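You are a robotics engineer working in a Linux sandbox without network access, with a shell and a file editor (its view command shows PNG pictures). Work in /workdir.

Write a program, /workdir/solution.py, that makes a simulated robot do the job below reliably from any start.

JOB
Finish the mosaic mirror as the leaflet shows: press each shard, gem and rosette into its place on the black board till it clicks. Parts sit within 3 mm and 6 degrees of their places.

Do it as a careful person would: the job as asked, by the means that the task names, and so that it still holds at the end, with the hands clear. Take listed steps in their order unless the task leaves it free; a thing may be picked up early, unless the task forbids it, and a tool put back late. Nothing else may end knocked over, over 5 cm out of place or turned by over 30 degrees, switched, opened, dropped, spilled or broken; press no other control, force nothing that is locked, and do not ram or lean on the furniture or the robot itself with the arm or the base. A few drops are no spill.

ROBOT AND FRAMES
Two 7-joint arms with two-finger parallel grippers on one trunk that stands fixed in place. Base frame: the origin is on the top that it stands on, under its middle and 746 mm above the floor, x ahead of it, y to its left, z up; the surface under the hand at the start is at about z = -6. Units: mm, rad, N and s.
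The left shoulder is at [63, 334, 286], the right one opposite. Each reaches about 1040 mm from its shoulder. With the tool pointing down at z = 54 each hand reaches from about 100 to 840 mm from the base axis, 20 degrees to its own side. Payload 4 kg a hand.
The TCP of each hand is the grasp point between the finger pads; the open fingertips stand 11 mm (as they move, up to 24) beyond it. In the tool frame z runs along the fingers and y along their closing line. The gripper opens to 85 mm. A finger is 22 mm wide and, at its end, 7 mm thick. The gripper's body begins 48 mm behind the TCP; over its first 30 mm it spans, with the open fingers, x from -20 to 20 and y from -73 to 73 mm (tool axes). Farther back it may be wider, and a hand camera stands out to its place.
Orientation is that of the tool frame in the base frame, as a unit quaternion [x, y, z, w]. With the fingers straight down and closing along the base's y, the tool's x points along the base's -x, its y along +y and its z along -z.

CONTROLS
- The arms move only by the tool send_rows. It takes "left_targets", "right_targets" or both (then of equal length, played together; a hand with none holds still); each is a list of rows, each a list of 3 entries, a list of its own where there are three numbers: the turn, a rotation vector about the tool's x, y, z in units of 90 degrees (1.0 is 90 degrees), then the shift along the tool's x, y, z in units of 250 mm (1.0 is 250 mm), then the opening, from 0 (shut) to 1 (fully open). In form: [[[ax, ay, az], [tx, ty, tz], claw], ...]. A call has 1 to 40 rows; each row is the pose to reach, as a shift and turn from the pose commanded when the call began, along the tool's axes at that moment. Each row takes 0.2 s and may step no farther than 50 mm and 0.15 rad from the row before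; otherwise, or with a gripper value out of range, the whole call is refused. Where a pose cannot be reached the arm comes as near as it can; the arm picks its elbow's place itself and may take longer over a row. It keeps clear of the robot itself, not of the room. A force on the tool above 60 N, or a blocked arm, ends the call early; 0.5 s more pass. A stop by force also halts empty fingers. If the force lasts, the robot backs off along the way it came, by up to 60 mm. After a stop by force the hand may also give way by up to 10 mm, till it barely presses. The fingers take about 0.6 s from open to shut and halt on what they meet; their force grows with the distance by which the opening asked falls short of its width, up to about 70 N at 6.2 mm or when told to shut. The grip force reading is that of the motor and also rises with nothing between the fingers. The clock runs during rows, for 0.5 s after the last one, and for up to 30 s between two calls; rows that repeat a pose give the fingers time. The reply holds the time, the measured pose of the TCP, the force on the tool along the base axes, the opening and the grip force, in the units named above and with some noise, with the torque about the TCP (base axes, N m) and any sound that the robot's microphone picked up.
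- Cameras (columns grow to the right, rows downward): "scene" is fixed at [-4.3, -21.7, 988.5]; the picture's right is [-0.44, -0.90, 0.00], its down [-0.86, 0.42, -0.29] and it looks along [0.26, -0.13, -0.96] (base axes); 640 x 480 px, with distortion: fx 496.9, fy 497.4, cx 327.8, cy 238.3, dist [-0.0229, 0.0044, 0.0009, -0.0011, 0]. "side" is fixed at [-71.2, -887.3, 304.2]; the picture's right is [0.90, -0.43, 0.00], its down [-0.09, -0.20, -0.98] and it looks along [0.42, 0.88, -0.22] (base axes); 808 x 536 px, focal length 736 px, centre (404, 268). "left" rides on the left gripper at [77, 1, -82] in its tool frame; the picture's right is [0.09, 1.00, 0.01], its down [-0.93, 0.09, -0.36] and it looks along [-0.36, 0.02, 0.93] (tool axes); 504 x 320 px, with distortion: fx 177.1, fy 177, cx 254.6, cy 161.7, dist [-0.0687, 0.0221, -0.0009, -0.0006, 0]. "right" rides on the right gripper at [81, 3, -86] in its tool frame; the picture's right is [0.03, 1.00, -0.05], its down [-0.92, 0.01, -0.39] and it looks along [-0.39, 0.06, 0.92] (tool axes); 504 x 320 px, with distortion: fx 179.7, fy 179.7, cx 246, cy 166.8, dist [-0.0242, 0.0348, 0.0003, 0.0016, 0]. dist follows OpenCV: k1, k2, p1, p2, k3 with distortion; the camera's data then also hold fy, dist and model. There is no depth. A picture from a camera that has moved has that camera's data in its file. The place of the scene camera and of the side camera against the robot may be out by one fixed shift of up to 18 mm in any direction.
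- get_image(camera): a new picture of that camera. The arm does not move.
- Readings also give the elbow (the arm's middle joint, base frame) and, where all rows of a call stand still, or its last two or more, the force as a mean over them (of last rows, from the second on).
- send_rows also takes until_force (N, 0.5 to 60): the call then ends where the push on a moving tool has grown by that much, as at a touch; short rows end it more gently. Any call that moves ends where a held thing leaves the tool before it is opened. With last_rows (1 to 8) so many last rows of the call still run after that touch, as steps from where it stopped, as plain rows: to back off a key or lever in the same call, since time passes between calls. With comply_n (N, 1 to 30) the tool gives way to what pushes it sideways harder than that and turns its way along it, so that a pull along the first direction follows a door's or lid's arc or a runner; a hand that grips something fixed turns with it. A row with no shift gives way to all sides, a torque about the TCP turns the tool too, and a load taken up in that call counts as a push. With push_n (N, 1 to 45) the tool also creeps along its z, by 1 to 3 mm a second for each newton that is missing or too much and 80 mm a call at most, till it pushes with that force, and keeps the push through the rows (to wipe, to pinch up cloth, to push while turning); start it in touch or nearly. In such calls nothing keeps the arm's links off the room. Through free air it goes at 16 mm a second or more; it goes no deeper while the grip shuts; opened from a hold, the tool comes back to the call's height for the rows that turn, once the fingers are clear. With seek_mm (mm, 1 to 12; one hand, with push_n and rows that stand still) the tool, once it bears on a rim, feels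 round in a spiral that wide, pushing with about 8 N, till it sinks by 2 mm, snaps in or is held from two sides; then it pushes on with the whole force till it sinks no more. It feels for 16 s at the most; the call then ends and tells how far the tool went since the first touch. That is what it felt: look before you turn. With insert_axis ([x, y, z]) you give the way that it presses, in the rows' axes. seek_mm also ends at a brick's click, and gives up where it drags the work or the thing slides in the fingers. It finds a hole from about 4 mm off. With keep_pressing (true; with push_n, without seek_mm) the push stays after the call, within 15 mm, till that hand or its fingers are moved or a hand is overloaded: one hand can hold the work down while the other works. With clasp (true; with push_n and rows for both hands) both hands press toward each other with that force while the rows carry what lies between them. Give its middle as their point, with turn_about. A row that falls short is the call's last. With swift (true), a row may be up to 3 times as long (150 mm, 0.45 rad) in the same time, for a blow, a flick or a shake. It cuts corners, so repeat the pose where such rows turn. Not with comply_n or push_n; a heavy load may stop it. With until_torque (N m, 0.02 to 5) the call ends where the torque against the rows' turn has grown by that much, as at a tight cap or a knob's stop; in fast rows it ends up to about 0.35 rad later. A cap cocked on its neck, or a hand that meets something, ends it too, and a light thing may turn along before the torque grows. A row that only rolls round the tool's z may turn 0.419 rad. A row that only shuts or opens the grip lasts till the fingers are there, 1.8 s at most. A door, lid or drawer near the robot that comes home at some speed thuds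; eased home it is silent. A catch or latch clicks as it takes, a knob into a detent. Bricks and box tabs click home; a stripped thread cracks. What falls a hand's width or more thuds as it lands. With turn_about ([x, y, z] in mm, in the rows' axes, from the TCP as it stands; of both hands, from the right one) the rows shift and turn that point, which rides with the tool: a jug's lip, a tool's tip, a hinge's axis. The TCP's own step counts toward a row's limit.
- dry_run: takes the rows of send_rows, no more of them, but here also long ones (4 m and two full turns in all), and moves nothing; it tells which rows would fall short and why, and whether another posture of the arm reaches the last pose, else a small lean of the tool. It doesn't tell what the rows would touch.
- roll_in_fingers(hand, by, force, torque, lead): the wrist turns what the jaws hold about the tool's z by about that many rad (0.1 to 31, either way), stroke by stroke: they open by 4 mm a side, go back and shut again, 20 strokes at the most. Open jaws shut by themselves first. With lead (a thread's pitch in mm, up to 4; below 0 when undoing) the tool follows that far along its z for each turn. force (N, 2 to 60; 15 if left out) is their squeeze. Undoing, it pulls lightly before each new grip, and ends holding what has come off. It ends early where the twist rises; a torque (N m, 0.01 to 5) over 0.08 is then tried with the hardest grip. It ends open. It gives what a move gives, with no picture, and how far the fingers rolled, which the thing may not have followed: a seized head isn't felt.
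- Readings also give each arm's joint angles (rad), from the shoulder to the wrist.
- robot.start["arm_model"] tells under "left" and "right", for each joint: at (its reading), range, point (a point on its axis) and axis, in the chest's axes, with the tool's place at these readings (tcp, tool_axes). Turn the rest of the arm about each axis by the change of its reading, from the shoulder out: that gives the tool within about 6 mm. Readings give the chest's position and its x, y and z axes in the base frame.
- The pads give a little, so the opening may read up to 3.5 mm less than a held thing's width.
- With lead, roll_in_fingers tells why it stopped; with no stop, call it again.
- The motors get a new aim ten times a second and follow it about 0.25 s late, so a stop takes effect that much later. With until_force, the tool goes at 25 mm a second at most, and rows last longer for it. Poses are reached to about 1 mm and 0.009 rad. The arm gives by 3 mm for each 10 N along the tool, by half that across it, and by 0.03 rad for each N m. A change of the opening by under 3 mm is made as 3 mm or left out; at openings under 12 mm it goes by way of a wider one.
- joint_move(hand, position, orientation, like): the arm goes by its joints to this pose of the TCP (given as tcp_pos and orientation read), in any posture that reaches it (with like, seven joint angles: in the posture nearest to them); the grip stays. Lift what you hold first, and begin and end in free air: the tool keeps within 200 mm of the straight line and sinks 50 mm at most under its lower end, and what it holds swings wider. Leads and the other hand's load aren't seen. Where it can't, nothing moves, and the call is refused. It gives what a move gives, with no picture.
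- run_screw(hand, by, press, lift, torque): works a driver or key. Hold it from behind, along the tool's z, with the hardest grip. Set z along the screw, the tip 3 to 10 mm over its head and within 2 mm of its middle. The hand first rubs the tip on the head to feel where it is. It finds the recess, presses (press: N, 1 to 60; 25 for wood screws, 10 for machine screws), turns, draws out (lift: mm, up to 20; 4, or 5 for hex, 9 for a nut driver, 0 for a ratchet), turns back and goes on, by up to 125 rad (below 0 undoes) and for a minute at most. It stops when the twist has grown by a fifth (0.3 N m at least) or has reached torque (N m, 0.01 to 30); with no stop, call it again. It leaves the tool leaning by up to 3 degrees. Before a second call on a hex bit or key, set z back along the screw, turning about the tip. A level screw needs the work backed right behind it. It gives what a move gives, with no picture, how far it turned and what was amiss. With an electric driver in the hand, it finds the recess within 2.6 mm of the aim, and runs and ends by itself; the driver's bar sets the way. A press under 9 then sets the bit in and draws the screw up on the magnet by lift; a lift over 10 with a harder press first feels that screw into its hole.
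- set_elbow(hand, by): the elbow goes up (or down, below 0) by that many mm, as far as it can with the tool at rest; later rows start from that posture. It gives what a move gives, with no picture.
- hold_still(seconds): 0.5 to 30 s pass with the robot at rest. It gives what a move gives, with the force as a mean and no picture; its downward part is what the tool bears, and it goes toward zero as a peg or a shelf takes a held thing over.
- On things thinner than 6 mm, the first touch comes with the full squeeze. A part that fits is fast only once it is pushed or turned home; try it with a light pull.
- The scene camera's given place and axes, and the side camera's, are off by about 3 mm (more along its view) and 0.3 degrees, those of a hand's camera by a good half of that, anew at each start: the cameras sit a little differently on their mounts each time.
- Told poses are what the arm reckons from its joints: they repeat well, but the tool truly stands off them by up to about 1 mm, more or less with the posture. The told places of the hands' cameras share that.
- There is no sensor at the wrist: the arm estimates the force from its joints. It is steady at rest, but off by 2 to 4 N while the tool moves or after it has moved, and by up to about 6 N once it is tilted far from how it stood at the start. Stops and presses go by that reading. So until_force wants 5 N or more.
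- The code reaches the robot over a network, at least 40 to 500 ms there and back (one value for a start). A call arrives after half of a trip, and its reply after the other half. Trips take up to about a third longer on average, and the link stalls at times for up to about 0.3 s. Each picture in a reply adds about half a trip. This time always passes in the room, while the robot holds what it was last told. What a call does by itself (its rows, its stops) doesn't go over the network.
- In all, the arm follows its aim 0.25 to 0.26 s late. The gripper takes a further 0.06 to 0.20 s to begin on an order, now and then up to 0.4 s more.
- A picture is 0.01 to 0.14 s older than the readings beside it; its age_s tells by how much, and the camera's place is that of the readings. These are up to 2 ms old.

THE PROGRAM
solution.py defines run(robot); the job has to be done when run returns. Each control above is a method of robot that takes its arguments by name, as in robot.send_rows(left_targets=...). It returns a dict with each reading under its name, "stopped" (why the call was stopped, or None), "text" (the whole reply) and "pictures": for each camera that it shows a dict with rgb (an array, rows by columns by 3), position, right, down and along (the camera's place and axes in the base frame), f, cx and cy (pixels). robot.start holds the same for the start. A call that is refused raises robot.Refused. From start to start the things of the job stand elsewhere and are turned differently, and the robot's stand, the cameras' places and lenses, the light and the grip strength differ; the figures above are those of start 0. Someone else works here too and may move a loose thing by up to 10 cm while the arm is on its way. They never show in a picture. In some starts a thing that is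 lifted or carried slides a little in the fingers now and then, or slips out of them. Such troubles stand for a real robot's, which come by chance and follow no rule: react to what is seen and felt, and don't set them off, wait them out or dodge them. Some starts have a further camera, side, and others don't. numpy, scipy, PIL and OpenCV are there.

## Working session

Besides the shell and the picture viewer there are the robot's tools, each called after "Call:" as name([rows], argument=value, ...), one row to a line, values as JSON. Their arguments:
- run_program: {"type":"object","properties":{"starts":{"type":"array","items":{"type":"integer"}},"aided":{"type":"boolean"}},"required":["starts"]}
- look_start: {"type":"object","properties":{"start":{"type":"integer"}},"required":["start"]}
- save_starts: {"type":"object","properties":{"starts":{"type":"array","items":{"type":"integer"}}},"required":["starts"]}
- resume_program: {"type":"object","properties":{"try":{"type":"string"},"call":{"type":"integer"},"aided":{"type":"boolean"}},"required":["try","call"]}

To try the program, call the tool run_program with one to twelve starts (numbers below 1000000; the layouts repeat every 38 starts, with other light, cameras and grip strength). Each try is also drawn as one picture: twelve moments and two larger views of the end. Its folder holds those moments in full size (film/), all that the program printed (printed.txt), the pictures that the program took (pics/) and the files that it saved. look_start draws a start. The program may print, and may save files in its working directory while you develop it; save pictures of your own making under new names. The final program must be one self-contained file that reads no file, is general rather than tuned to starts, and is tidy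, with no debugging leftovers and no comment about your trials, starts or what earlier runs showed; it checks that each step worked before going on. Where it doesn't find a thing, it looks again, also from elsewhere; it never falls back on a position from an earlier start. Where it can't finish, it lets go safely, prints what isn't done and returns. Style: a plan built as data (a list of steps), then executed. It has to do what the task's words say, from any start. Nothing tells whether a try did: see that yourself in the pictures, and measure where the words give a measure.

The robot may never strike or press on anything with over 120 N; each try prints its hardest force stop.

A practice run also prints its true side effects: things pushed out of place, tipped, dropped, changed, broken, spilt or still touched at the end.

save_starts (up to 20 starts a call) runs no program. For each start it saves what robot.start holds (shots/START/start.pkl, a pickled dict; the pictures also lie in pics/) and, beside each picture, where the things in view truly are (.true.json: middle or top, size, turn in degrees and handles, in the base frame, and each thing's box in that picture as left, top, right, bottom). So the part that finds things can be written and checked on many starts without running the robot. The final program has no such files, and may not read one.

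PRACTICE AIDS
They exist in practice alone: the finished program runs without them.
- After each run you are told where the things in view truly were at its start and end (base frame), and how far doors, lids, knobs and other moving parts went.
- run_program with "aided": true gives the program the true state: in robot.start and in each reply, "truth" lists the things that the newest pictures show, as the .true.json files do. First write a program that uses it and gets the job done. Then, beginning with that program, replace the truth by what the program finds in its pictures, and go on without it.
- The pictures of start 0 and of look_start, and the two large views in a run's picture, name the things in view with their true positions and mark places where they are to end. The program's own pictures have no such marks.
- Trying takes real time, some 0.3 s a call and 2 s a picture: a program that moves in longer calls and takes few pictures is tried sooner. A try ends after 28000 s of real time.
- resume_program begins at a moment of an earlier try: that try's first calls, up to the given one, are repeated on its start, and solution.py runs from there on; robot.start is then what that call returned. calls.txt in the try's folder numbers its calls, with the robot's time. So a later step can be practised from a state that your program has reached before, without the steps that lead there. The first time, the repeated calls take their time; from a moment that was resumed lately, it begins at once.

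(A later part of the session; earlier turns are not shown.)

Call:
run_program(starts=[214403,338671,402119,655237,790346,123977,871502,506818,944061,281750])

```text
start 214403: the program ran to its end; ended at 591 s after 380 calls; force stops 0; side effects: none; picture: runs/028_start214403/film.png
truly, at the start (base frame, mm): black mirror board middle [322.0, -98.0, 4.0], turned -69.0 degrees; blue shard middle [434.0, -296.0, 14.0], turned 143.0 degrees; yellow shard middle [265.0, 104.0, 14.0], turned -133.0 degrees; pink shard middle [333.0, 230.0, 14.0], turned -82.0 degrees; teal shard middle [329.0, -409.0, 14.0], turned 46.0 degrees; orange shard middle [273.0, -356.0, 12.0], turned 138.0 degrees; purple shard middle [336.0, 159.0, 14.0], turned 66.0 degrees; green shard middle [431.0, -413.0, 14.0], turned -89.0 degrees; red shard middle [150.0, 187.0, 8.0], turned 72.0 degrees; white gem middle [414.0, 216.0, 14.0], turned -177.0 degrees; white gem middle [557.0, -315.0, 3.0], turned 166.0 degrees; gold rosette middle [387.0, 280.0, 10.0], turned -55.0 degrees; gold rosette middle [484.0, -260.0, 10.0], turned 45.0 degrees; gold rosette middle [430.0, 148.0, 10.0], turned 114.0 degrees; gold rosette middle [519.0, -393.0, 10.0], turned -69.0 degrees; mirror leaflet middle [622.0, -3.0, 128.0], turned -78.0 degrees
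truly, at the end (base frame, mm): black mirror board middle [324.0, -98.0, 4.0], turned -68.0 degrees; blue shard middle [376.0, -127.0, 16.0], turned -68.0 degrees; yellow shard middle [374.0, -76.0, 16.0], turned -69.0 degrees; pink shard middle [336.0, -37.0, 16.0], turned -69.0 degrees; teal shard middle [290.0, -41.0, 16.0], turned -68.0 degrees; orange shard middle [178.0, -160.0, 3.0], turned 134.0 degrees; purple shard middle [252.0, -123.0, 16.0], turned -69.0 degrees; green shard middle [283.0, -163.0, 16.0], turned -69.0 degrees; red shard middle [340.0, -162.0, 16.0], turned -69.0 degrees; white gem middle [414.0, 216.0, 14.0], turned -177.0 degrees; white gem middle [557.0, -315.0, 3.0], turned 166.0 degrees; gold rosette middle [387.0, 280.0, 10.0], turned -55.0 degrees; gold rosette middle [484.0, -260.0, 10.0], turned 45.0 degrees; gold rosette middle [430.0, 148.0, 10.0], turned 114.0 degrees; gold rosette middle [519.0, -393.0, 10.0], turned -69.0 degrees; blue shorts middle [358.0, 458.0, 33.0], its own corners (two of the hem, then the upper outer ends) [[357.0, 504.0, 1.0], [233.0, 464.0, 1.0], [260.0, 363.0, 5.0], [410.0, 374.0, 2.0]], the middle of its top edge [289.0, 419.0, 1.0], 18% lying open
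[274] press in the orange shard: the left arm finds no way
[283] press in the orange shard: it found no way there; nothing moved
[295] press in the orange shard: it found no way there; nothing moved
[307] press in the orange shard: it found no way there; nothing moved
[319] press in the orange shard: it found no way there; nothing moved
[330] press in the orange shard: it found no way there; nothing moved
[341] press in the orange shard: it found no way there; nothing moved
[352] press in the orange shard: it found no way there; nothing moved
[363] press in the orange shard: it found no way there; nothing moved
[374] press in the orange shard: it found no way there; nothing moved
[380] Not done: press in the orange shard; press in gem 1; press in gem 2; press in rosette 1; press in rosette 2; press in rosette 3; press in rosette 4; m

start 338671: the program ran to its end; ended at 808 s after 474 calls; force stops 0; side effects: none; picture: runs/028_start338671/film.png
truly, at the start (base frame, mm): black mirror board middle [333.0, -61.0, 6.0], turned -78.0 degrees; blue shard middle [402.0, -285.0, 17.0], turned -99.0 degrees; yellow shard middle [263.0, -306.0, 17.0], turned -56.0 degrees; pink shard middle [401.0, -372.0, 17.0], turned 48.0 degrees; teal shard middle [349.0, -412.0, 17.0], turned -27.0 degrees; orange shard middle [183.0, 118.0, 17.0], turned 151.0 degrees; purple shard middle [532.0, -312.0, 17.0], turned 93.0 degrees; green shard middle [269.0, 253.0, 17.0], turned -72.0 degrees; red shard middle [114.0, 211.0, 13.0], turned -70.0 degrees; white gem middle [297.0, 147.0, 17.0], turned -173.0 degrees; white gem middle [362.0, 229.0, 17.0], turned -136.0 degrees; gold rosette middle [369.0, 308.0, 12.0], turned 76.0 degrees; gold rosette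 middle [492.0, -226.0, 12.0], turned -97.0 degrees; gold rosette middle [403.0, 154.0, 12.0], turned 167.0 degrees; gold rosette middle [531.0, -378.0, 12.0], turned -6.0 degrees; mirror leaflet middle [607.0, 19.0, 129.0], turned -79.0 degrees
truly, at the end (base frame, mm): black mirror board middle [333.0, -62.0, 6.0], turned -78.0 degrees; blue shard middle [387.0, -103.0, 19.0], turned -77.0 degrees; yellow shard middle [394.0, -47.0, 19.0], turned -77.0 degrees; pink shard middle [358.0, 4.0, 19.0], turned -77.0 degrees; teal shard middle [306.0, 9.0, 19.0], turned -78.0 degrees; orange shard middle [252.0, -19.0, 19.0], turned -77.0 degrees; purple shard middle [248.0, -76.0, 19.0], turned -78.0 degrees; green shard middle [275.0, -127.0, 19.0], turned -78.0 degrees; red shard middle [339.0, -137.0, 19.0], turned -78.0 degrees; white gem middle [295.0, 60.0, 19.0], turned 103.0 degrees; white gem middle [349.0, -188.0, 19.0], turned 103.0 degrees; gold rosette middle [219.0, 43.0, 14.0], turned 101.0 degrees; gold rosette middle [425.0, -172.0, 14.0], turned -78.0 degrees; gold rosette middle [370.0, 76.0, 14.0], turned 133.0 degrees; gold rosette middle [273.0, -205.0, 14.0], turned -47.0 degrees; blue shorts middle [352.0, 480.0, 33.0], its own corners (two of the hem, then the upper outer ends) [[353.0, 527.0, 1.0], [228.0, 490.0, 1.0], [252.0, 388.0, 5.0], [402.0, 395.0, 2.0]], the middle of its top edge [283.0, 444.0, 1.0], 18% lying open
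[295] press in gem 1: the gem part is not where it was
[474] The mosaic mirror is finished.

start 402119: the program ran to its end; ended at 735 s after 474 calls; force stops 0; side effects: none; picture: runs/028_start402119/film.png
truly, at the start (base frame, mm): black mirror board middle [347.0, -131.0, 9.0], turned -94.0 degrees; blue shard middle [374.0, -306.0, 21.0], turned 124.0 degrees; yellow shard middle [284.0, 213.0, 20.0], turned 18.0 degrees; pink shard middle [392.0, 185.0, 20.0], turned -55.0 degrees; teal shard middle [217.0, -454.0, 20.0], turned -91.0 degrees; orange shard middle [142.0, -428.0, 7.0], turned -50.0 degrees; purple shard middle [401.0, 53.0, 20.0], turned -170.0 degrees; green shard middle [366.0, -466.0, 20.0], turned 1.0 degrees; red shard middle [283.0, 80.0, 20.0], turned 78.0 degrees; white gem middle [489.0, 112.0, 20.0], turned -137.0 degrees; white gem middle [436.0, -435.0, 20.0], turned -115.0 degrees; gold rosette middle [487.0, 214.0, 15.0], turned 168.0 degrees; gold rosette middle [448.0, -334.0, 15.0], turned 49.0 degrees; gold rosette middle [476.0, 55.0, 15.0], turned 160.0 degrees; gold rosette middle [437.0, -493.0, 15.0], turned -35.0 degrees; mirror leaflet middle [630.0, -168.0, 132.0], turned -92.0 degrees
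truly, at the end (base frame, mm): black mirror board middle [347.0, -131.0, 9.0], turned -94.0 degrees; blue shard middle [388.0, -186.0, 22.0], turned -94.0 degrees; yellow shard middle [411.0, -133.0, 22.0], turned -94.0 degrees; pink shard middle [391.0, -74.0, 22.0], turned -94.0 degrees; teal shard middle [341.0, -55.0, 22.0], turned -94.0 degrees; orange shard middle [281.0, -67.0, 22.0], turned -93.0 degrees; purple shard middle [261.0, -121.0, 22.0], turned -94.0 degrees; green shard middle [273.0, -178.0, 22.0], turned -94.0 degrees; red shard middle [332.0, -205.0, 22.0], turned -94.0 degrees; white gem middle [345.0, -2.0, 22.0], turned -94.0 degrees; white gem middle [327.0, -258.0, 22.0], turned -94.0 degrees; gold rosette middle [266.0, 4.0, 17.0], turned -154.0 degrees; gold rosette middle [405.0, -264.0, 17.0], turned 55.0 degrees; gold rosette middle [423.0, -7.0, 17.0], turned 149.0 degrees; gold rosette middle [248.0, -253.0, 17.0], turned -97.0 degrees
[79] press in the teal shard: the right arm did not get there: stopped in row 7 (right hand): the held thing left the tool; the commanded pose is now the m
[474] The mosaic mirror is finished.

start 655237: the program ran to its end; ended at 631 s after 422 calls; force stops 0; side effects: none; picture: runs/028_start655237/film.png
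truly, at the start (base frame, mm): black mirror board middle [347.0, -131.0, 9.0], turned -94.0 degrees; blue shard middle [374.0, -306.0, 21.0], turned 125.0 degrees; yellow shard middle [284.0, 213.0, 20.0], turned 18.0 degrees; pink shard middle [392.0, 185.0, 20.0], turned -55.0 degrees; teal shard middle [217.0, -454.0, 20.0], turned -91.0 degrees; orange shard middle [142.0, -428.0, 7.0], turned -50.0 degrees; purple shard middle [401.0, 53.0, 20.0], turned -170.0 degrees; green shard middle [366.0, -466.0, 20.0], turned 1.0 degrees; red shard middle [283.0, 80.0, 20.0], turned 78.0 degrees; white gem middle [489.0, 112.0, 20.0], turned -137.0 degrees; white gem middle [436.0, -435.0, 20.0], turned -115.0 degrees; gold rosette middle [487.0, 215.0, 15.0], turned 168.0 degrees; gold rosette middle [448.0, -334.0, 15.0], turned 49.0 degrees; gold rosette middle [476.0, 56.0, 15.0], turned 160.0 degrees; gold rosette middle [437.0, -493.0, 15.0], turned -35.0 degrees; first shard tray middle [375.0, 143.0, 5.0], turned -94.0 degrees
truly, at the end (base frame, mm): black mirror board middle [348.0, -132.0, 9.0], turned -94.0 degrees; blue shard middle [388.0, -188.0, 22.0], turned -94.0 degrees; yellow shard middle [411.0, -135.0, 22.0], turned -94.0 degrees; pink shard middle [391.0, -75.0, 22.0], turned -95.0 degrees; teal shard middle [341.0, -56.0, 22.0], turned -95.0 degrees; orange shard middle [281.0, -68.0, 22.0], turned -94.0 degrees; purple shard middle [261.0, -122.0, 22.0], turned -94.0 degrees; green shard middle [273.0, -179.0, 22.0], turned -94.0 degrees; red shard middle [333.0, -207.0, 22.0], turned -94.0 degrees; white gem middle [345.0, -3.0, 22.0], turned -95.0 degrees; white gem middle [327.0, -259.0, 22.0], turned -94.0 degrees; gold rosette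 middle [267.0, 3.0, 17.0], turned -166.0 degrees; gold rosette middle [406.0, -265.0, 17.0], turned 56.0 degrees; gold rosette middle [423.0, -8.0, 17.0], turned -179.0 degrees; gold rosette middle [249.0, -254.0, 17.0], turned -91.0 degrees
[422] The mosaic mirror is finished.

start 790346: the program ran to its end; ended at 821 s after 484 calls; force stops 0; side effects: none; picture: runs/028_start790346/film.png
truly, at the start (base frame, mm): black mirror board middle [348.0, -89.0, -1.0], turned -86.0 degrees; blue shard middle [374.0, -263.0, 9.0], turned 177.0 degrees; yellow shard middle [154.0, 164.0, -2.0], turned 69.0 degrees; pink shard middle [381.0, -429.0, 9.0], turned 178.0 degrees; teal shard middle [283.0, -403.0, 9.0], turned 167.0 degrees; orange shard middle [214.0, -320.0, 4.0], turned 95.0 degrees; purple shard middle [476.0, -367.0, 9.0], turned -2.0 degrees; green shard middle [383.0, 215.0, 9.0], turned -11.0 degrees; red shard middle [175.0, 298.0, -2.0], turned 163.0 degrees; white gem middle [429.0, 173.0, 9.0], turned -49.0 degrees; white gem middle [320.0, 91.0, 9.0], turned 22.0 degrees; gold rosette middle [432.0, 264.0, 5.0], turned 176.0 degrees; gold rosette middle [468.0, -283.0, 5.0], turned 159.0 degrees; gold rosette middle [442.0, 118.0, 5.0], turned 117.0 degrees; gold rosette middle [477.0, -429.0, 5.0], turned 39.0 degrees; purple t-shirt middle [506.0, -607.0, 29.0], its own corners (two of the hem, then the upper outer ends) [[506.0, -526.0, -4.0], [529.0, -601.0, -5.0], [409.0, -630.0, -5.0], [576.0, -542.0, -3.0]], the middle of its top edge [460.0, -702.0, -4.0], 17% lying open
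truly, at the end (base frame, mm): black mirror board middle [348.0, -89.0, -1.0], turned -86.0 degrees; blue shard middle [391.0, -135.0, 12.0], turned -86.0 degrees; yellow shard middle [406.0, -84.0, 12.0], turned -86.0 degrees; pink shard middle [380.0, -33.0, 12.0], turned -86.0 degrees; teal shard middle [333.0, -21.0, 12.0], turned -86.0 degrees; orange shard middle [280.0, -39.0, 12.0], turned -86.0 degrees; purple shard middle [268.0, -91.0, 12.0], turned -86.0 degrees; green shard middle [286.0, -141.0, 12.0], turned -87.0 degrees; red shard middle [343.0, -159.0, 12.0], turned -86.0 degrees; white gem middle [345.0, -207.0, 12.0], turned -86.0 degrees; white gem middle [330.0, 27.0, 12.0], turned 94.0 degrees; gold rosette middle [258.0, 23.0, 7.0], turned -169.0 degrees; gold rosette middle [416.0, -203.0, 7.0], turned -177.0 degrees; gold rosette middle [402.0, 32.0, 7.0], turned 95.0 degrees; gold rosette middle [273.0, -212.0, 7.0], turned -26.0 degrees
[213] press in the green shard: the left arm did not get there: stopped in row 15 (left hand): the held thing left the tool; the commanded pose is now the m
[484] The mosaic mirror is finished.

start 123977: the program ran to its end; ended at 674 s after 462 calls; force stops 0; side effects: none; picture: runs/028_start123977/film.png
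truly, at the start (base frame, mm): black mirror board middle [348.0, -55.0, 6.0], turned -88.0 degrees; blue shard middle [463.0, 199.0, 17.0], turned -62.0 degrees; yellow shard middle [251.0, 214.0, 17.0], turned -66.0 degrees; pink shard middle [367.0, -356.0, 17.0], turned -103.0 degrees; teal shard middle [268.0, -403.0, 17.0], turned 169.0 degrees; orange shard middle [184.0, -362.0, 11.0], turned -131.0 degrees; purple shard middle [371.0, 142.0, 17.0], turned -92.0 degrees; green shard middle [326.0, 292.0, 17.0], turned 33.0 degrees; red shard middle [229.0, 376.0, 5.0], turned -31.0 degrees; white gem middle [354.0, -243.0, 17.0], turned -72.0 degrees; white gem middle [499.0, -314.0, 17.0], turned -62.0 degrees; gold rosette middle [450.0, 300.0, 12.0], turned 39.0 degrees; gold rosette middle [468.0, -248.0, 12.0], turned 129.0 degrees; gold rosette middle [455.0, 144.0, 12.0], turned -14.0 degrees; gold rosette middle [473.0, -403.0, 12.0], turned -136.0 degrees; mirror leaflet middle [629.0, -23.0, 129.0], turned -90.0 degrees
truly, at the end (base frame, mm): black mirror board middle [346.0, -56.0, 6.0], turned -88.0 degrees; blue shard middle [390.0, -107.0, 19.0], turned -88.0 degrees; yellow shard middle [408.0, -53.0, 19.0], turned -89.0 degrees; pink shard middle [382.0, 3.0, 19.0], turned -89.0 degrees; teal shard middle [332.0, 17.0, 19.0], turned -88.0 degrees; orange shard middle [275.0, 0.0, 19.0], turned -88.0 degrees; purple shard middle [260.0, -55.0, 19.0], turned -88.0 degrees; green shard middle [277.0, -109.0, 19.0], turned -88.0 degrees; red shard middle [338.0, -130.0, 19.0], turned -89.0 degrees; white gem middle [331.0, 69.0, 19.0], turned -89.0 degrees; white gem middle [338.0, -182.0, 19.0], turned -88.0 degrees; gold rosette middle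 [254.0, 67.0, 15.0], turned 61.0 degrees; gold rosette middle [414.0, -180.0, 15.0], turned 132.0 degrees; gold rosette middle [407.0, 71.0, 15.0], turned -29.0 degrees; gold rosette middle [261.0, -184.0, 15.0], turned 151.0 degrees
[265] press in the orange shard: the right arm did not get there: stopped in row 10 (right hand): the held thing left the tool; the commanded pose is now th
[462] The mosaic mirror is finished.

start 871502: the program ran to its end; ended at 630 s after 424 calls; force stops 0; side effects: none; picture: runs/028_start871502/film.png
truly, at the start (base frame, mm): black mirror board middle [266.0, -55.0, 5.0], turned -93.0 degrees; blue shard middle [218.0, -410.0, 15.0], turned 86.0 degrees; yellow shard middle [210.0, 162.0, 12.0], turned 39.0 degrees; pink shard middle [388.0, 247.0, 15.0], turned -92.0 degrees; teal shard middle [332.0, -298.0, 15.0], turned -90.0 degrees; orange shard middle [198.0, -264.0, 15.0], turned 170.0 degrees; purple shard middle [356.0, 150.0, 15.0], turned -103.0 degrees; green shard middle [310.0, -405.0, 15.0], turned 113.0 degrees; red shard middle [222.0, 301.0, 12.0], turned -98.0 degrees; white gem middle [481.0, 198.0, 15.0], turned 142.0 degrees; white gem middle [463.0, -342.0, 4.0], turned 106.0 degrees; gold rosette middle [460.0, 265.0, 11.0], turned -123.0 degrees; gold rosette middle [402.0, -282.0, 11.0], turned -104.0 degrees; gold rosette middle [447.0, 126.0, 11.0], turned -81.0 degrees; gold rosette middle [398.0, -422.0, 11.0], turned 32.0 degrees; mirror leaflet middle [613.0, -22.0, 129.0], turned -91.0 degrees
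truly, at the end (base frame, mm): black mirror board middle [266.0, -55.0, 5.0], turned -93.0 degrees; blue shard middle [303.0, -103.0, 17.0], turned -92.0 degrees; yellow shard middle [322.0, -56.0, 17.0], turned -93.0 degrees; pink shard middle [303.0, -5.0, 17.0], turned -93.0 degrees; teal shard middle [259.0, 11.0, 17.0], turned -93.0 degrees; orange shard middle [207.0, 0.0, 17.0], turned -93.0 degrees; purple shard middle [190.0, -48.0, 17.0], turned -93.0 degrees; green shard middle [202.0, -98.0, 17.0], turned -93.0 degrees; red shard middle [255.0, -121.0, 17.0], turned -93.0 degrees; white gem middle [261.0, 58.0, 17.0], turned 87.0 degrees; white gem middle [251.0, -167.0, 17.0], turned 87.0 degrees; gold rosette middle [193.0, 61.0, 13.0], turned -132.0 degrees; gold rosette middle [319.0, -170.0, 13.0], turned -64.0 degrees; gold rosette middle [330.0, 54.0, 13.0], turned -64.0 degrees; gold rosette middle [182.0, -164.0, 13.0], turned 27.0 degrees
[424] The mosaic mirror is finished.

start 506818: the program ran to its end; ended at 1168 s after 706 calls; force stops 2, the hardest at 60 N; side effects: none; picture: runs/028_start506818/film.png
truly, at the start (base frame, mm): black mirror board middle [326.0, -67.0, 1.0], turned -96.0 degrees; blue shard middle [363.0, -248.0, 13.0], turned 163.0 degrees; yellow shard middle [273.0, 141.0, 12.0], turned 140.0 degrees; pink shard middle [322.0, -384.0, 12.0], turned -178.0 degrees; teal shard middle [218.0, -372.0, 12.0], turned 7.0 degrees; orange shard middle [181.0, -255.0, 12.0], turned 69.0 degrees; purple shard middle [391.0, 116.0, 12.0], turned -82.0 degrees; green shard middle [363.0, 274.0, 12.0], turned 110.0 degrees; red shard middle [187.0, 292.0, -1.0], turned 144.0 degrees; white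 gem middle [447.0, 205.0, 12.0], turned 95.0 degrees; white gem middle [416.0, -344.0, 12.0], turned -80.0 degrees; gold rosette middle [477.0, 273.0, 7.0], turned 97.0 degrees; gold rosette middle [421.0, -272.0, 7.0], turned -25.0 degrees; gold rosette middle [461.0, 115.0, 7.0], turned -165.0 degrees; gold rosette middle [405.0, -430.0, 7.0], turned -59.0 degrees; mirror leaflet middle [606.0, -115.0, 124.0], turned -99.0 degrees
truly, at the end (base frame, mm): black mirror board middle [329.0, -68.0, 1.0], turned -96.0 degrees; blue shard middle [367.0, -125.0, 15.0], turned -96.0 degrees; yellow shard middle [392.0, -72.0, 15.0], turned -96.0 degrees; pink shard middle [374.0, -12.0, 15.0], turned -96.0 degrees; teal shard middle [325.0, 9.0, 15.0], turned -97.0 degrees; orange shard middle [264.0, -1.0, 15.0], turned -96.0 degrees; purple shard middle [242.0, -54.0, 15.0], turned -95.0 degrees; green shard middle [252.0, -112.0, 15.0], turned -97.0 degrees; red shard middle [311.0, -141.0, 15.0], turned -96.0 degrees; white gem middle [330.0, 61.0, 15.0], turned 84.0 degrees; white gem middle [303.0, -194.0, 15.0], turned -96.0 degrees; gold rosette middle [252.0, 70.0, 10.0], turned 140.0 degrees; gold rosette middle [381.0, -202.0, 10.0], turned -9.0 degrees; gold rosette middle [409.0, 53.0, 10.0], turned -145.0 degrees; gold rosette middle [225.0, -186.0, 10.0], turned -58.0 degrees
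[466] press in gem 1: the left arm did not get there: stopped in row 3 (left hand): the held thing left the tool; the commanded pose is now the measured one
[510] press in gem 1: the left arm did not get there: stopped in row 3 (left hand): the held thing left the tool; the commanded pose is now the measured one
[706] The mosaic mirror is finished.

start 944061: the program ran to its end; ended at 1107 s after 582 calls; force stops 0; side effects: none; picture: runs/028_start944061/film.png
truly, at the start (base frame, mm): black mirror board middle [369.0, -46.0, 0.0], turned -81.0 degrees; blue shard middle [502.0, -321.0, 10.0], turned -180.0 degrees; yellow shard middle [282.0, 282.0, 10.0], turned -113.0 degrees; pink shard middle [388.0, 255.0, 10.0], turned 125.0 degrees; teal shard middle [324.0, -370.0, 10.0], turned 117.0 degrees; orange shard middle [303.0, -273.0, 10.0], turned -134.0 degrees; purple shard middle [385.0, 151.0, 10.0], turned 53.0 degrees; green shard middle [374.0, -398.0, 10.0], turned -144.0 degrees; red shard middle [171.0, 285.0, -2.0], turned -14.0 degrees; white gem middle [491.0, 246.0, 10.0], turned 140.0 degrees; white gem middle [416.0, -219.0, 10.0], turned 113.0 degrees; gold rosette middle [449.0, 312.0, 6.0], turned 143.0 degrees; gold rosette middle [478.0, -248.0, 6.0], turned -12.0 degrees; gold rosette middle [459.0, 169.0, 6.0], turned -58.0 degrees; gold rosette middle [484.0, -391.0, 6.0], turned -66.0 degrees; blue shorts middle [456.0, 486.0, 29.0], its own corners (two of the hem, then the upper outer ends) [[463.0, 532.0, -3.0], [334.0, 512.0, -4.0], [344.0, 408.0, 1.0], [494.0, 395.0, -3.0]], the middle of its top edge [383.0, 459.0, -3.0], 18% lying open
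truly, at the end (base frame, mm): black mirror board middle [400.0, -53.0, 0.0], turned -84.0 degrees; blue shard middle [444.0, -96.0, 12.0], turned -83.0 degrees; yellow shard middle [457.0, -46.0, 12.0], turned -84.0 degrees; pink shard middle [429.0, 4.0, 12.0], turned -84.0 degrees; teal shard middle [382.0, 13.0, 12.0], turned -84.0 degrees; orange shard middle [331.0, -6.0, 12.0], turned -84.0 degrees; purple shard middle [321.0, -57.0, 12.0], turned -84.0 degrees; green shard middle [341.0, -106.0, 12.0], turned -84.0 degrees; red shard middle [398.0, -121.0, 12.0], turned -84.0 degrees; white gem middle [377.0, 61.0, 12.0], turned 96.0 degrees; white gem middle [401.0, -169.0, 12.0], turned 96.0 degrees; gold rosette middle [307.0, 54.0, 8.0], turned -173.0 degrees; gold rosette middle [471.0, -162.0, 8.0], turned 12.0 degrees; gold rosette middle [448.0, 68.0, 8.0], turned -82.0 degrees; gold rosette middle [331.0, -176.0, 8.0], turned -116.0 degrees
[64] find the board and the parts: the board has moved
[185] press in the yellow shard: the right arm did not get there: stopped in row 8 (right hand): the held thing left the tool; the commanded pose is now the
[285] press in the red shard: the red part is not where it was
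[582] The mosaic mirror is finished.

start 281750: the program ran to its end; ended at 927 s after 471 calls; force stops 0; side effects: none; picture: runs/028_start281750/film.png
truly, at the start (base frame, mm): black mirror board middle [309.0, -22.0, 8.0], turned -88.0 degrees; blue shard middle [368.0, -190.0, 18.0], turned 55.0 degrees; yellow shard middle [141.0, 218.0, 6.0], turned 18.0 degrees; pink shard middle [304.0, 301.0, 18.0], turned -76.0 degrees; teal shard middle [243.0, -371.0, 18.0], turned -119.0 degrees; orange shard middle [198.0, -246.0, 18.0], turned -8.0 degrees; purple shard middle [326.0, 223.0, 18.0], turned -44.0 degrees; green shard middle [327.0, -364.0, 18.0], turned 74.0 degrees; red shard middle [181.0, 389.0, 6.0], turned -36.0 degrees; white gem middle [422.0, 246.0, 18.0], turned -46.0 degrees; white gem middle [398.0, -287.0, 18.0], turned 147.0 degrees; gold rosette middle [407.0, 328.0, 13.0], turned -158.0 degrees; gold rosette middle [423.0, -217.0, 13.0], turned -8.0 degrees; gold rosette middle [414.0, 186.0, 13.0], turned -179.0 degrees; gold rosette middle [433.0, -359.0, 13.0], turned -27.0 degrees; mirror leaflet middle [601.0, -11.0, 131.0], turned -85.0 degrees
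truly, at the end (base frame, mm): black mirror board middle [360.0, -8.0, 8.0], turned -89.0 degrees; blue shard middle [400.0, -55.0, 20.0], turned -89.0 degrees; yellow shard middle [417.0, -5.0, 20.0], turned -89.0 degrees; pink shard middle [394.0, 46.0, 20.0], turned -89.0 degrees; teal shard middle [348.0, 59.0, 20.0], turned -89.0 degrees; orange shard middle [296.0, 44.0, 20.0], turned -89.0 degrees; purple shard middle [282.0, -6.0, 20.0], turned -89.0 degrees; green shard middle [297.0, -56.0, 20.0], turned -89.0 degrees; red shard middle [352.0, -76.0, 20.0], turned -89.0 degrees; white gem middle [347.0, 107.0, 20.0], turned -89.0 degrees; white gem middle [351.0, -123.0, 20.0], turned 91.0 degrees; gold rosette middle [277.0, 106.0, 15.0], turned -130.0 degrees; gold rosette middle [422.0, -122.0, 15.0], turned -4.0 degrees; gold rosette middle [418.0, 108.0, 15.0], turned -178.0 degrees; gold rosette middle [281.0, -124.0, 15.0], turned -58.0 degrees; blue shorts middle [419.0, 508.0, 36.0], its own corners (two of the hem, then the upper outer ends) [[427.0, 554.0, 4.0], [298.0, 537.0, 4.0], [306.0, 432.0, 8.0], [456.0, 417.0, 5.0]], the middle of its top edge [345.0, 483.0, 4.0], 18% lying open
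[64] find the board and the parts: the board has moved
[471] The mosaic mirror is finished.
```

```bash
cd /workdir && cat src/f_arm.py
```

```text
# ---------------------------------------------------------------- the arms

DOWN = turn(y=np.pi)
WRIST = (0.0, 0.0, -309.5)
NEAREST_WRIST, FARTHEST_WRIST = 252.0, 718.0
MOST_LEAN, STEEP_LEAN = 0.95, 1.14
LOWEST_ELBOW, PARK_BEARING = 365.0, 0.7
GRIPPED_PUSH, HARDEST_PUSH = 50.0, 56.0


class Setback(Exception):
    """A step did not work out; it may be tried again."""


class NoWay(Setback):
    """An arm has no free way to a pose, and has not moved."""


class DeadEnd(Exception):
    """A step has failed so often in the same way that it is not tried again."""


def between(start, end, step=45.0):
    """Poses from just after the start to the end, near enough together to be rows."""
    motion = untwist(inverse(start) @ end)
    count = int(max(1, np.ceil(length(motion[:3]) / step), np.ceil(length(motion[3:]) / 0.14)))
    return [start @ twist(motion * k / count) for k in range(1, count + 1)]


def through(poses, step=45.0):
    return [pose for a, b in zip(poses, poses[1:]) for pose in between(a, b, step)]


def surface_points(low, high, spacing):
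    axes = [np.linspace(a, b, int(np.ceil((b - a) / spacing)) + 1) for a, b in zip(low, high)]
    points = np.array(list(itertools.product(*axes)))
    return points[np.sum(np.isclose(points, low) | np.isclose(points, high), 1) >= 2]


class Arm:
    """One arm with its gripper and its camera. It adds the clicks and pops that it hears to a list of sounds."""

    def __init__(self, robot, side, sounds):
        self.robot, self.side, self.sounds = robot, side, sounds
        start, model = robot.start, robot.start["arm_model"][side]
        chest = pose_of(np.transpose(start["chest axes"]), start["chest position"])
        self.rest, self.limits = np.array(model["at"]), np.transpose(model["range"])
        self.pivots, self.axes = moved(chest, model["point"]), np.array(model["axis"]) @ chest[:3, :3].T
        self.rest_tool = chest @ pose_of(np.transpose(model["tool_axes"]), model["tcp"])
        self.shoulder = np.array([*self.pivots[0, :2], self.pivots[1, 2]])
        self.outward = np.sign(self.shoulder[1])
        self.read(start)
        self.aim, self.opening = self.tool, FULL_OPENING
        self.camera = Camera((3, 3, 3, 0.004, 0.004, 0.004))
        self.bracket = inverse(self.tool) @ View(start["pictures"][side], self.camera).told
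        self.hulls, self.parked = {}, False
        self.column = [placed(prism(polygon(radius, 12), low, high), shift(*self.shoulder[:2]))
                       for radius, low, high in ((52, -50, 130), (63, 130, 335), (80, 335, 760))]

    def read(self, reply):
        value = lambda name: np.array(reply[f"{self.side}_{name}"], float)
        self.tool = pose_of(Rotation.from_quat(value("orientation")).as_matrix(), value("tcp_pos"))
        self.joints, self.force, self.width = value("joint angles"), value("contact_force"), float(value("grip_width"))

    @property
    def clicked(self):
        return bool(self.sounds) and self.sounds[-1] != "pop"

    # -- kinematics

    def forward(self, joints):
        """The tool's pose, and the joints' places and axes."""
        chain, pivots, axes = np.eye(4), np.zeros((7, 3)), np.zeros((7, 3))
        for k, angle in enumerate(joints - self.rest):
            pivots[k], axes[k] = moved(chain, self.pivots[k]), chain[:3, :3] @ self.axes[k]
            step = turn(*self.axes[k] * angle)
            step[:3, 3] = self.pivots[k] - step[:3, :3] @ self.pivots[k]
            chain = chain @ step
        return chain @ self.rest_tool, pivots, axes

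    def joints_along(self, joints, poses):
        """The joint angles after following these poses with the least motion, or None if the arm can't.

        The elbow has to stay above what stands on and beside the table.
        """
        low, high = np.minimum(self.limits[0] + 0.02, joints), np.maximum(self.limits[1] - 0.02, joints)
        lowest = min(self.forward(joints)[1][3, 2] - 5, LOWEST_ELBOW)
        for pose in poses:
            before = joints
            for _ in range(8):
                tool, pivots, axes = self.forward(joints)
                spin = cv2.Rodrigues(pose[:3, :3] @ tool[:3, :3].T)[0][:, 0]
                miss = np.concatenate([(pose[:3, 3] - tool[:3, 3]) / 300, spin])
                if length(miss) < 0.004:
                    break
                slopes = np.hstack([np.cross(axes, tool[:3, 3] - pivots) / 300, axes])
                joints = np.clip(joints + slopes @ np.linalg.solve(slopes.T @ slopes + 1e-4 * np.eye(6), miss), low, high)
            else:
                return None
            if np.abs(joints - before).max() > 0.6 or pivots[3, 2] < lowest:
                return None
        return joints

    def strain(self, tools, steep=False):
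        """How awkward these poses are: 0 for an easy one, infinite for one out of range."""
        wrists = tools[..., :3, :3] @ WRIST + tools[..., :3, 3] - self.shoulder
        reach, lean = length(wrists), np.arccos(np.clip(-tools[..., 2, 2], -1, 1))
        bearing = np.arctan2(wrists[..., 1], wrists[..., 0])
        spin = wrapped(np.arctan2(tools[..., 0, 1], -tools[..., 1, 1]) - bearing)
        strain = 2 * lean + 0.1 * np.abs(spin) + np.maximum(np.abs(spin) - 2.2, 0) * 3 + np.maximum(np.abs(bearing) - 1, 0) * 20 * steep
        strain += np.maximum(285 - reach, 0) / 30 + np.maximum(reach - 660, 0) / 40
        in_range = (reach > NEAREST_WRIST) & (reach < FARTHEST_WRIST) & (lean < (STEEP_LEAN if steep else MOST_LEAN) + 0.05)
        return np.where(in_range, strain, np.inf)

    def stance(self, tool):
        """A pose as the arm sees it: the wrist's bearing and distance, and the tool's height, lean and spin."""
        wrist = moved(tool, WRIST) - self.shoulder
        bearing = np.arctan2(wrist[1], wrist[0])
        upright = turn(z=-bearing) @ tool @ turn(x=np.pi)
        lean = unit(np.cross((0, 0, 1), upright[:3, 2])) * tilt_of(upright)
        return np.array([bearing, length(wrist[:2]), tool[2, 3], lean[0], lean[1], yaw_of(turn(*-lean) @ upright)])

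    def from_stance(self, stance):
        bearing, distance, height, lean_x, lean_y, spin = stance
        wrist = shift(*self.shoulder) @ turn(z=bearing) @ shift(distance)
        tool = wrist @ turn(lean_x, lean_y) @ turn(z=spin) @ turn(x=np.pi) @ shift(z=-WRIST[2])
        return shift(z=height - tool[2, 3]) @ tool

    def above(self, point, height, spin):
        """The upright pose at this height over a point, or as near to that as is easy for the arm."""
        away = point[:2] - self.shoulder[:2]
        rise = height - WRIST[2] - self.shoulder[2]
        distance = np.clip(length(away), 270 if height < 150 else 215, np.sqrt(690 ** 2 - rise ** 2))
        return self.from_stance([np.arctan2(away[1], away[0]), distance, height, 0, 0, spin])

    def sweeps(self, start, end):
        """Ways to swing round the shoulder from one pose to another: one for each sense of the tool's spin."""
        a, b = self.stance(start), self.stance(end)
        for extra in (0, -2 * np.pi * np.sign(b[5] - a[5])):
            change = b - a + (0, 0, 0, 0, 0, extra)
            if abs(change[5]) > 6.0:
                continue
            fine = [self.from_stance(a + change * k / 8) for k in range(9)]
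            steps = np.array([untwist(inverse(p) @ q) for p, q in zip(fine, fine[1:])])
            count = int(8 * max(length(steps[:, :3]).max() / 44, length(steps[:, 3:]).max() / 0.135)) + 1
            yield [self.from_stance(a + change * k / count) for k in range(1, count + 1)]

    def hull(self, opening):
        """Points on the hand, in the tool's frame: those of the fingertips, and those of all that is behind them."""
        opening = round(opening)
        if opening not in self.hulls:
            boxes = gripper_boxes(opening)
            tips = np.vstack([surface_points(*corners, 5.5) for corners in boxes[:4]])
            rest = [surface_points(*corners, 22) for corners in boxes[4:-1]]
            rest.append(moved(self.bracket, surface_points((-14, -14, -27), (14, 14, 2), 30)))
            rest.append(surface_points((30, -46, -185), (80, 46, -145), 48))
            rest += [at_height(polygon(radius, 16), z) for radius, z in ((40, -75), (51, -92), (51, -110), (51, -130))]
            rest += [at_height(polygon(46, 10), z) for z in range(-155, -360, -40)]
            self.hulls[opening] = tips, np.vstack(rest)
        return self.hulls[opening]

    def clearance(self, tools, opening, solids, load=np.zeros((0, 3))):
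        """For each of these poses, the least room between the solids and the hand with its load."""
        tips, rest = self.hull(opening)
        points = np.vstack([load, tips, rest])
        spare = np.where(np.arange(len(points)) < len(points) - len(rest), 0.0, 4.0)
        tools = np.reshape(tools, (-1, 4, 4))
        world = (points @ tools[:, :3, :3].transpose(0, 2, 1) + tools[:, None, :3, 3]).astype(np.float32)
        return np.min(gap_to_any(solids, world) - spare, axis=1)

    def routes(self, start, joints, goal, solids, opening, load=np.zeros((0, 3))):
        """Free ways from one pose to another, the lowest first, each with the joint angles at its end.

        They rise straight up, or else forward, away from the robot's own columns.
        """
        ends = np.array([start, goal])
        room, low = np.minimum(self.clearance(ends, opening, solids, load), 4.0), ends[:, 2, 3].min()
        if room[1] < 1.0:
            return
        for ahead, height in ((0, 0), (0, 15), (0, 35), (0, 70), (0, 130), (0, 220), (35, 35), (70, 90)):
            first, last = (shift(ahead, 0, low + height - pose[2, 3]) @ pose if pose[2, 3] < low + height else pose for pose in ends)
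            for sweep in self.sweeps(first, last):
                poses = through([start, first, first, *sweep, last, goal])
                fine = np.array(through([start, *poses], 16))
                away = length((fine[:, None, :3, 3] - ends[:, :3, 3]) / (100, 100, 300))
                needed = np.min(room - 1 + (8 - room) * away, 1, initial=7)
                if np.all(self.clearance(fine, opening, solids, load) > needed):
                    after = self.joints_along(joints, poses)
                    if after is not None:
                        yield poses, after

    def can_pass(self, station, goal, solids, opening):
        """Whether the arm has room at a station, and gets there and on to the goal."""
        if self.strain(station) == np.inf or self.clearance(station, opening, solids)[0] < 6:
            return False
        return any(any(self.routes(station, joints, goal, solids, opening))
                   for _, joints in itertools.islice(self.routes(self.aim, self.joints, station, solids, opening), 1))

    def travel(self, goal, solids, opening=None, load=np.zeros((0, 3))):
        widest = max(self.width, opening or 0)
        for poses, _ in itertools.islice(self.routes(self.aim, self.joints, goal, solids, widest, load), 6):
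            if self.can_follow(poses):
                return self.follow(poses, opening)
        raise NoWay(f"the {self.side} arm finds no way")

    def solids(self):
        """Boxes round the arm's links and hand, as it stands."""
        _, pivots, _ = self.forward(self.joints)
        ends = [(*self.shoulder[:2], -20), self.shoulder, pivots[3], moved(self.tool, WRIST)]
        solids = [placed(box((-46, -75, -356), (100, 75, 25)), self.tool)]
        for a, b in zip(np.array(ends), ends[1:]):
            z = unit(b - a)
            x = unit(np.cross(z, (0.6, 0.8, 0.01)))
            solids.append(placed(prism(polygon(48, 12), -30, length(b - a) + 45), pose_of(np.array([x, np.cross(z, x), z]).T, a)))
        return solids

    # -- motion

    def rows(self, poses, opening):
        """Rows for the poses. Each rotation vector carries on from the one before, also past half a turn."""
        rows, last = [], np.zeros(3)
        for pose in poses:
            motion = untwist(inverse(self.aim) @ pose)
            last = min((motion[3:] + k * 2 * np.pi * unit(motion[3:]) for k in (0, -1)), key=lambda v: length(v - last))
            rows.append([(last / (np.pi / 2)).tolist(), (motion[:3] / 250).tolist(), float(np.clip(opening / FULL_OPENING, 0, 1))])
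        return {f"{self.side}_targets": rows}

    def can_follow(self, *legs):
        """Asks the robot whether it reaches all the poses of these legs, one after the other."""
        some = [leg[k] for leg in legs for k in np.unique(np.linspace(len(leg) - 1, 0, 40 // len(legs)).round().astype(int))]
        try:
            return "every row is in reach" in self.robot.dry_run(**self.rows(some, self.opening))["text"]
        except self.robot.Refused:
            return False

    def play(self, poses, opening=None, pushing=False, **options):
        """Sends one call of rows and gives back why it stopped early, if it did.

        Rows count from the commanded pose, the aim. That is where the tool is, unless it pushes on something.
        """
        self.opening, self.parked = self.opening if opening is None else opening, False
        reply = self.robot.send_rows(**self.rows(poses, self.opening), **options)
        self.read(reply)
        self.sounds += re.findall("snap|click|pop", str(reply.get("heard")))
        trouble = reply["stopped"] or ("out of reach" if "out of reach" in reply["text"] else None)
        self.aim = poses[-1] if pushing and not trouble else self.tool
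        return trouble

    def follow(self, poses, opening=None, rest=1):
        poses = poses + poses[-1:] * rest
        for first in range(0, len(poses), 40):
            trouble = self.play(poses[first:first + 40], opening)
            if trouble:
                raise Setback(f"the {self.side} arm did not get there: {trouble}")

    def go(self, pose, opening=None, step=20.0, rest=1):
        self.follow(between(self.aim, pose, step), opening, rest)

    def feel(self, pose, force, opening=None):
        """Moves slowly toward a pose and tells whether it met something on the way."""
        trouble = self.play(between(self.aim, pose, 4.0), opening, until_force=force)
        if trouble == "out of reach":
            raise Setback(f"the {self.side} arm cannot reach")
        return trouble is not None

    def seek(self, width):
        """Feels round for the hole that the held part's pin has just missed."""
        self.play([self.aim] * 2, push_n=12, seek_mm=width, insert_axis=(-self.aim[2, :3]).tolist())

    def wipe(self, pose):
        """Goes slowly to a pose, with a light push on what is under the fingertips."""
        self.play([self.aim] * 3 + between(self.aim, pose, 4.0), push_n=10)

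    def press(self, idle, most):
        """Pushes straight down, harder and harder, till something clicks, then eases off. Idle is the reading in free air."""
        for _ in range(10):
            push = self.force - idle
            if self.clicked or push[2] > most - 2:
                break
            deeper = shift(*np.clip(push[:2] / 8, -1.5, 1.5), -min((most - push[2]) / 3.5 + 0.5, 10))
            if self.play(between(self.aim, deeper @ self.aim, 3.0) + [deeper @ self.aim], pushing=True):
                break
        self.go(self.tool, step=8.0)

    def park(self, solids):
        """Goes up and out of the other arm's and the scene camera's way, with the elbow straight over the shoulder."""
        if not self.parked:
            pose = self.from_stance([self.outward * PARK_BEARING, 262, 450, 0, 0, 0])
            try:
                self.travel(pose, solids, FULL_OPENING)
            except NoWay:
                self.play(between(self.aim, self.above(self.tool[:3, 3], 400, self.stance(self.tool)[5])))
                if self.tool[2, 3] < 350:
                    raise
            if abs(wrapped(self.joints[2])) > 0.25 or length((self.tool - pose)[:3, 3]) > 20:
                like = [-PARK_BEARING, -0.12, 0, self.joints[3], 0, self.joints[5], 0]
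                self.read(self.robot.joint_move(hand=self.side, position=pose[:3, 3].tolist(), like=like,
                                                orientation=Rotation.from_matrix(pose[:3, :3]).as_quat().tolist()))
            self.aim, self.parked = self.tool, True

    def grip(self, opening):
        self.follow([self.aim], opening, rest=0)

    def look(self):
        picture = self.robot.get_image(camera=self.side)["pictures"][self.side]
        return View(picture, self.camera, [placed(box(*b), self.tool) for b in gripper_boxes(min(self.width, FULL_OPENING))])
```

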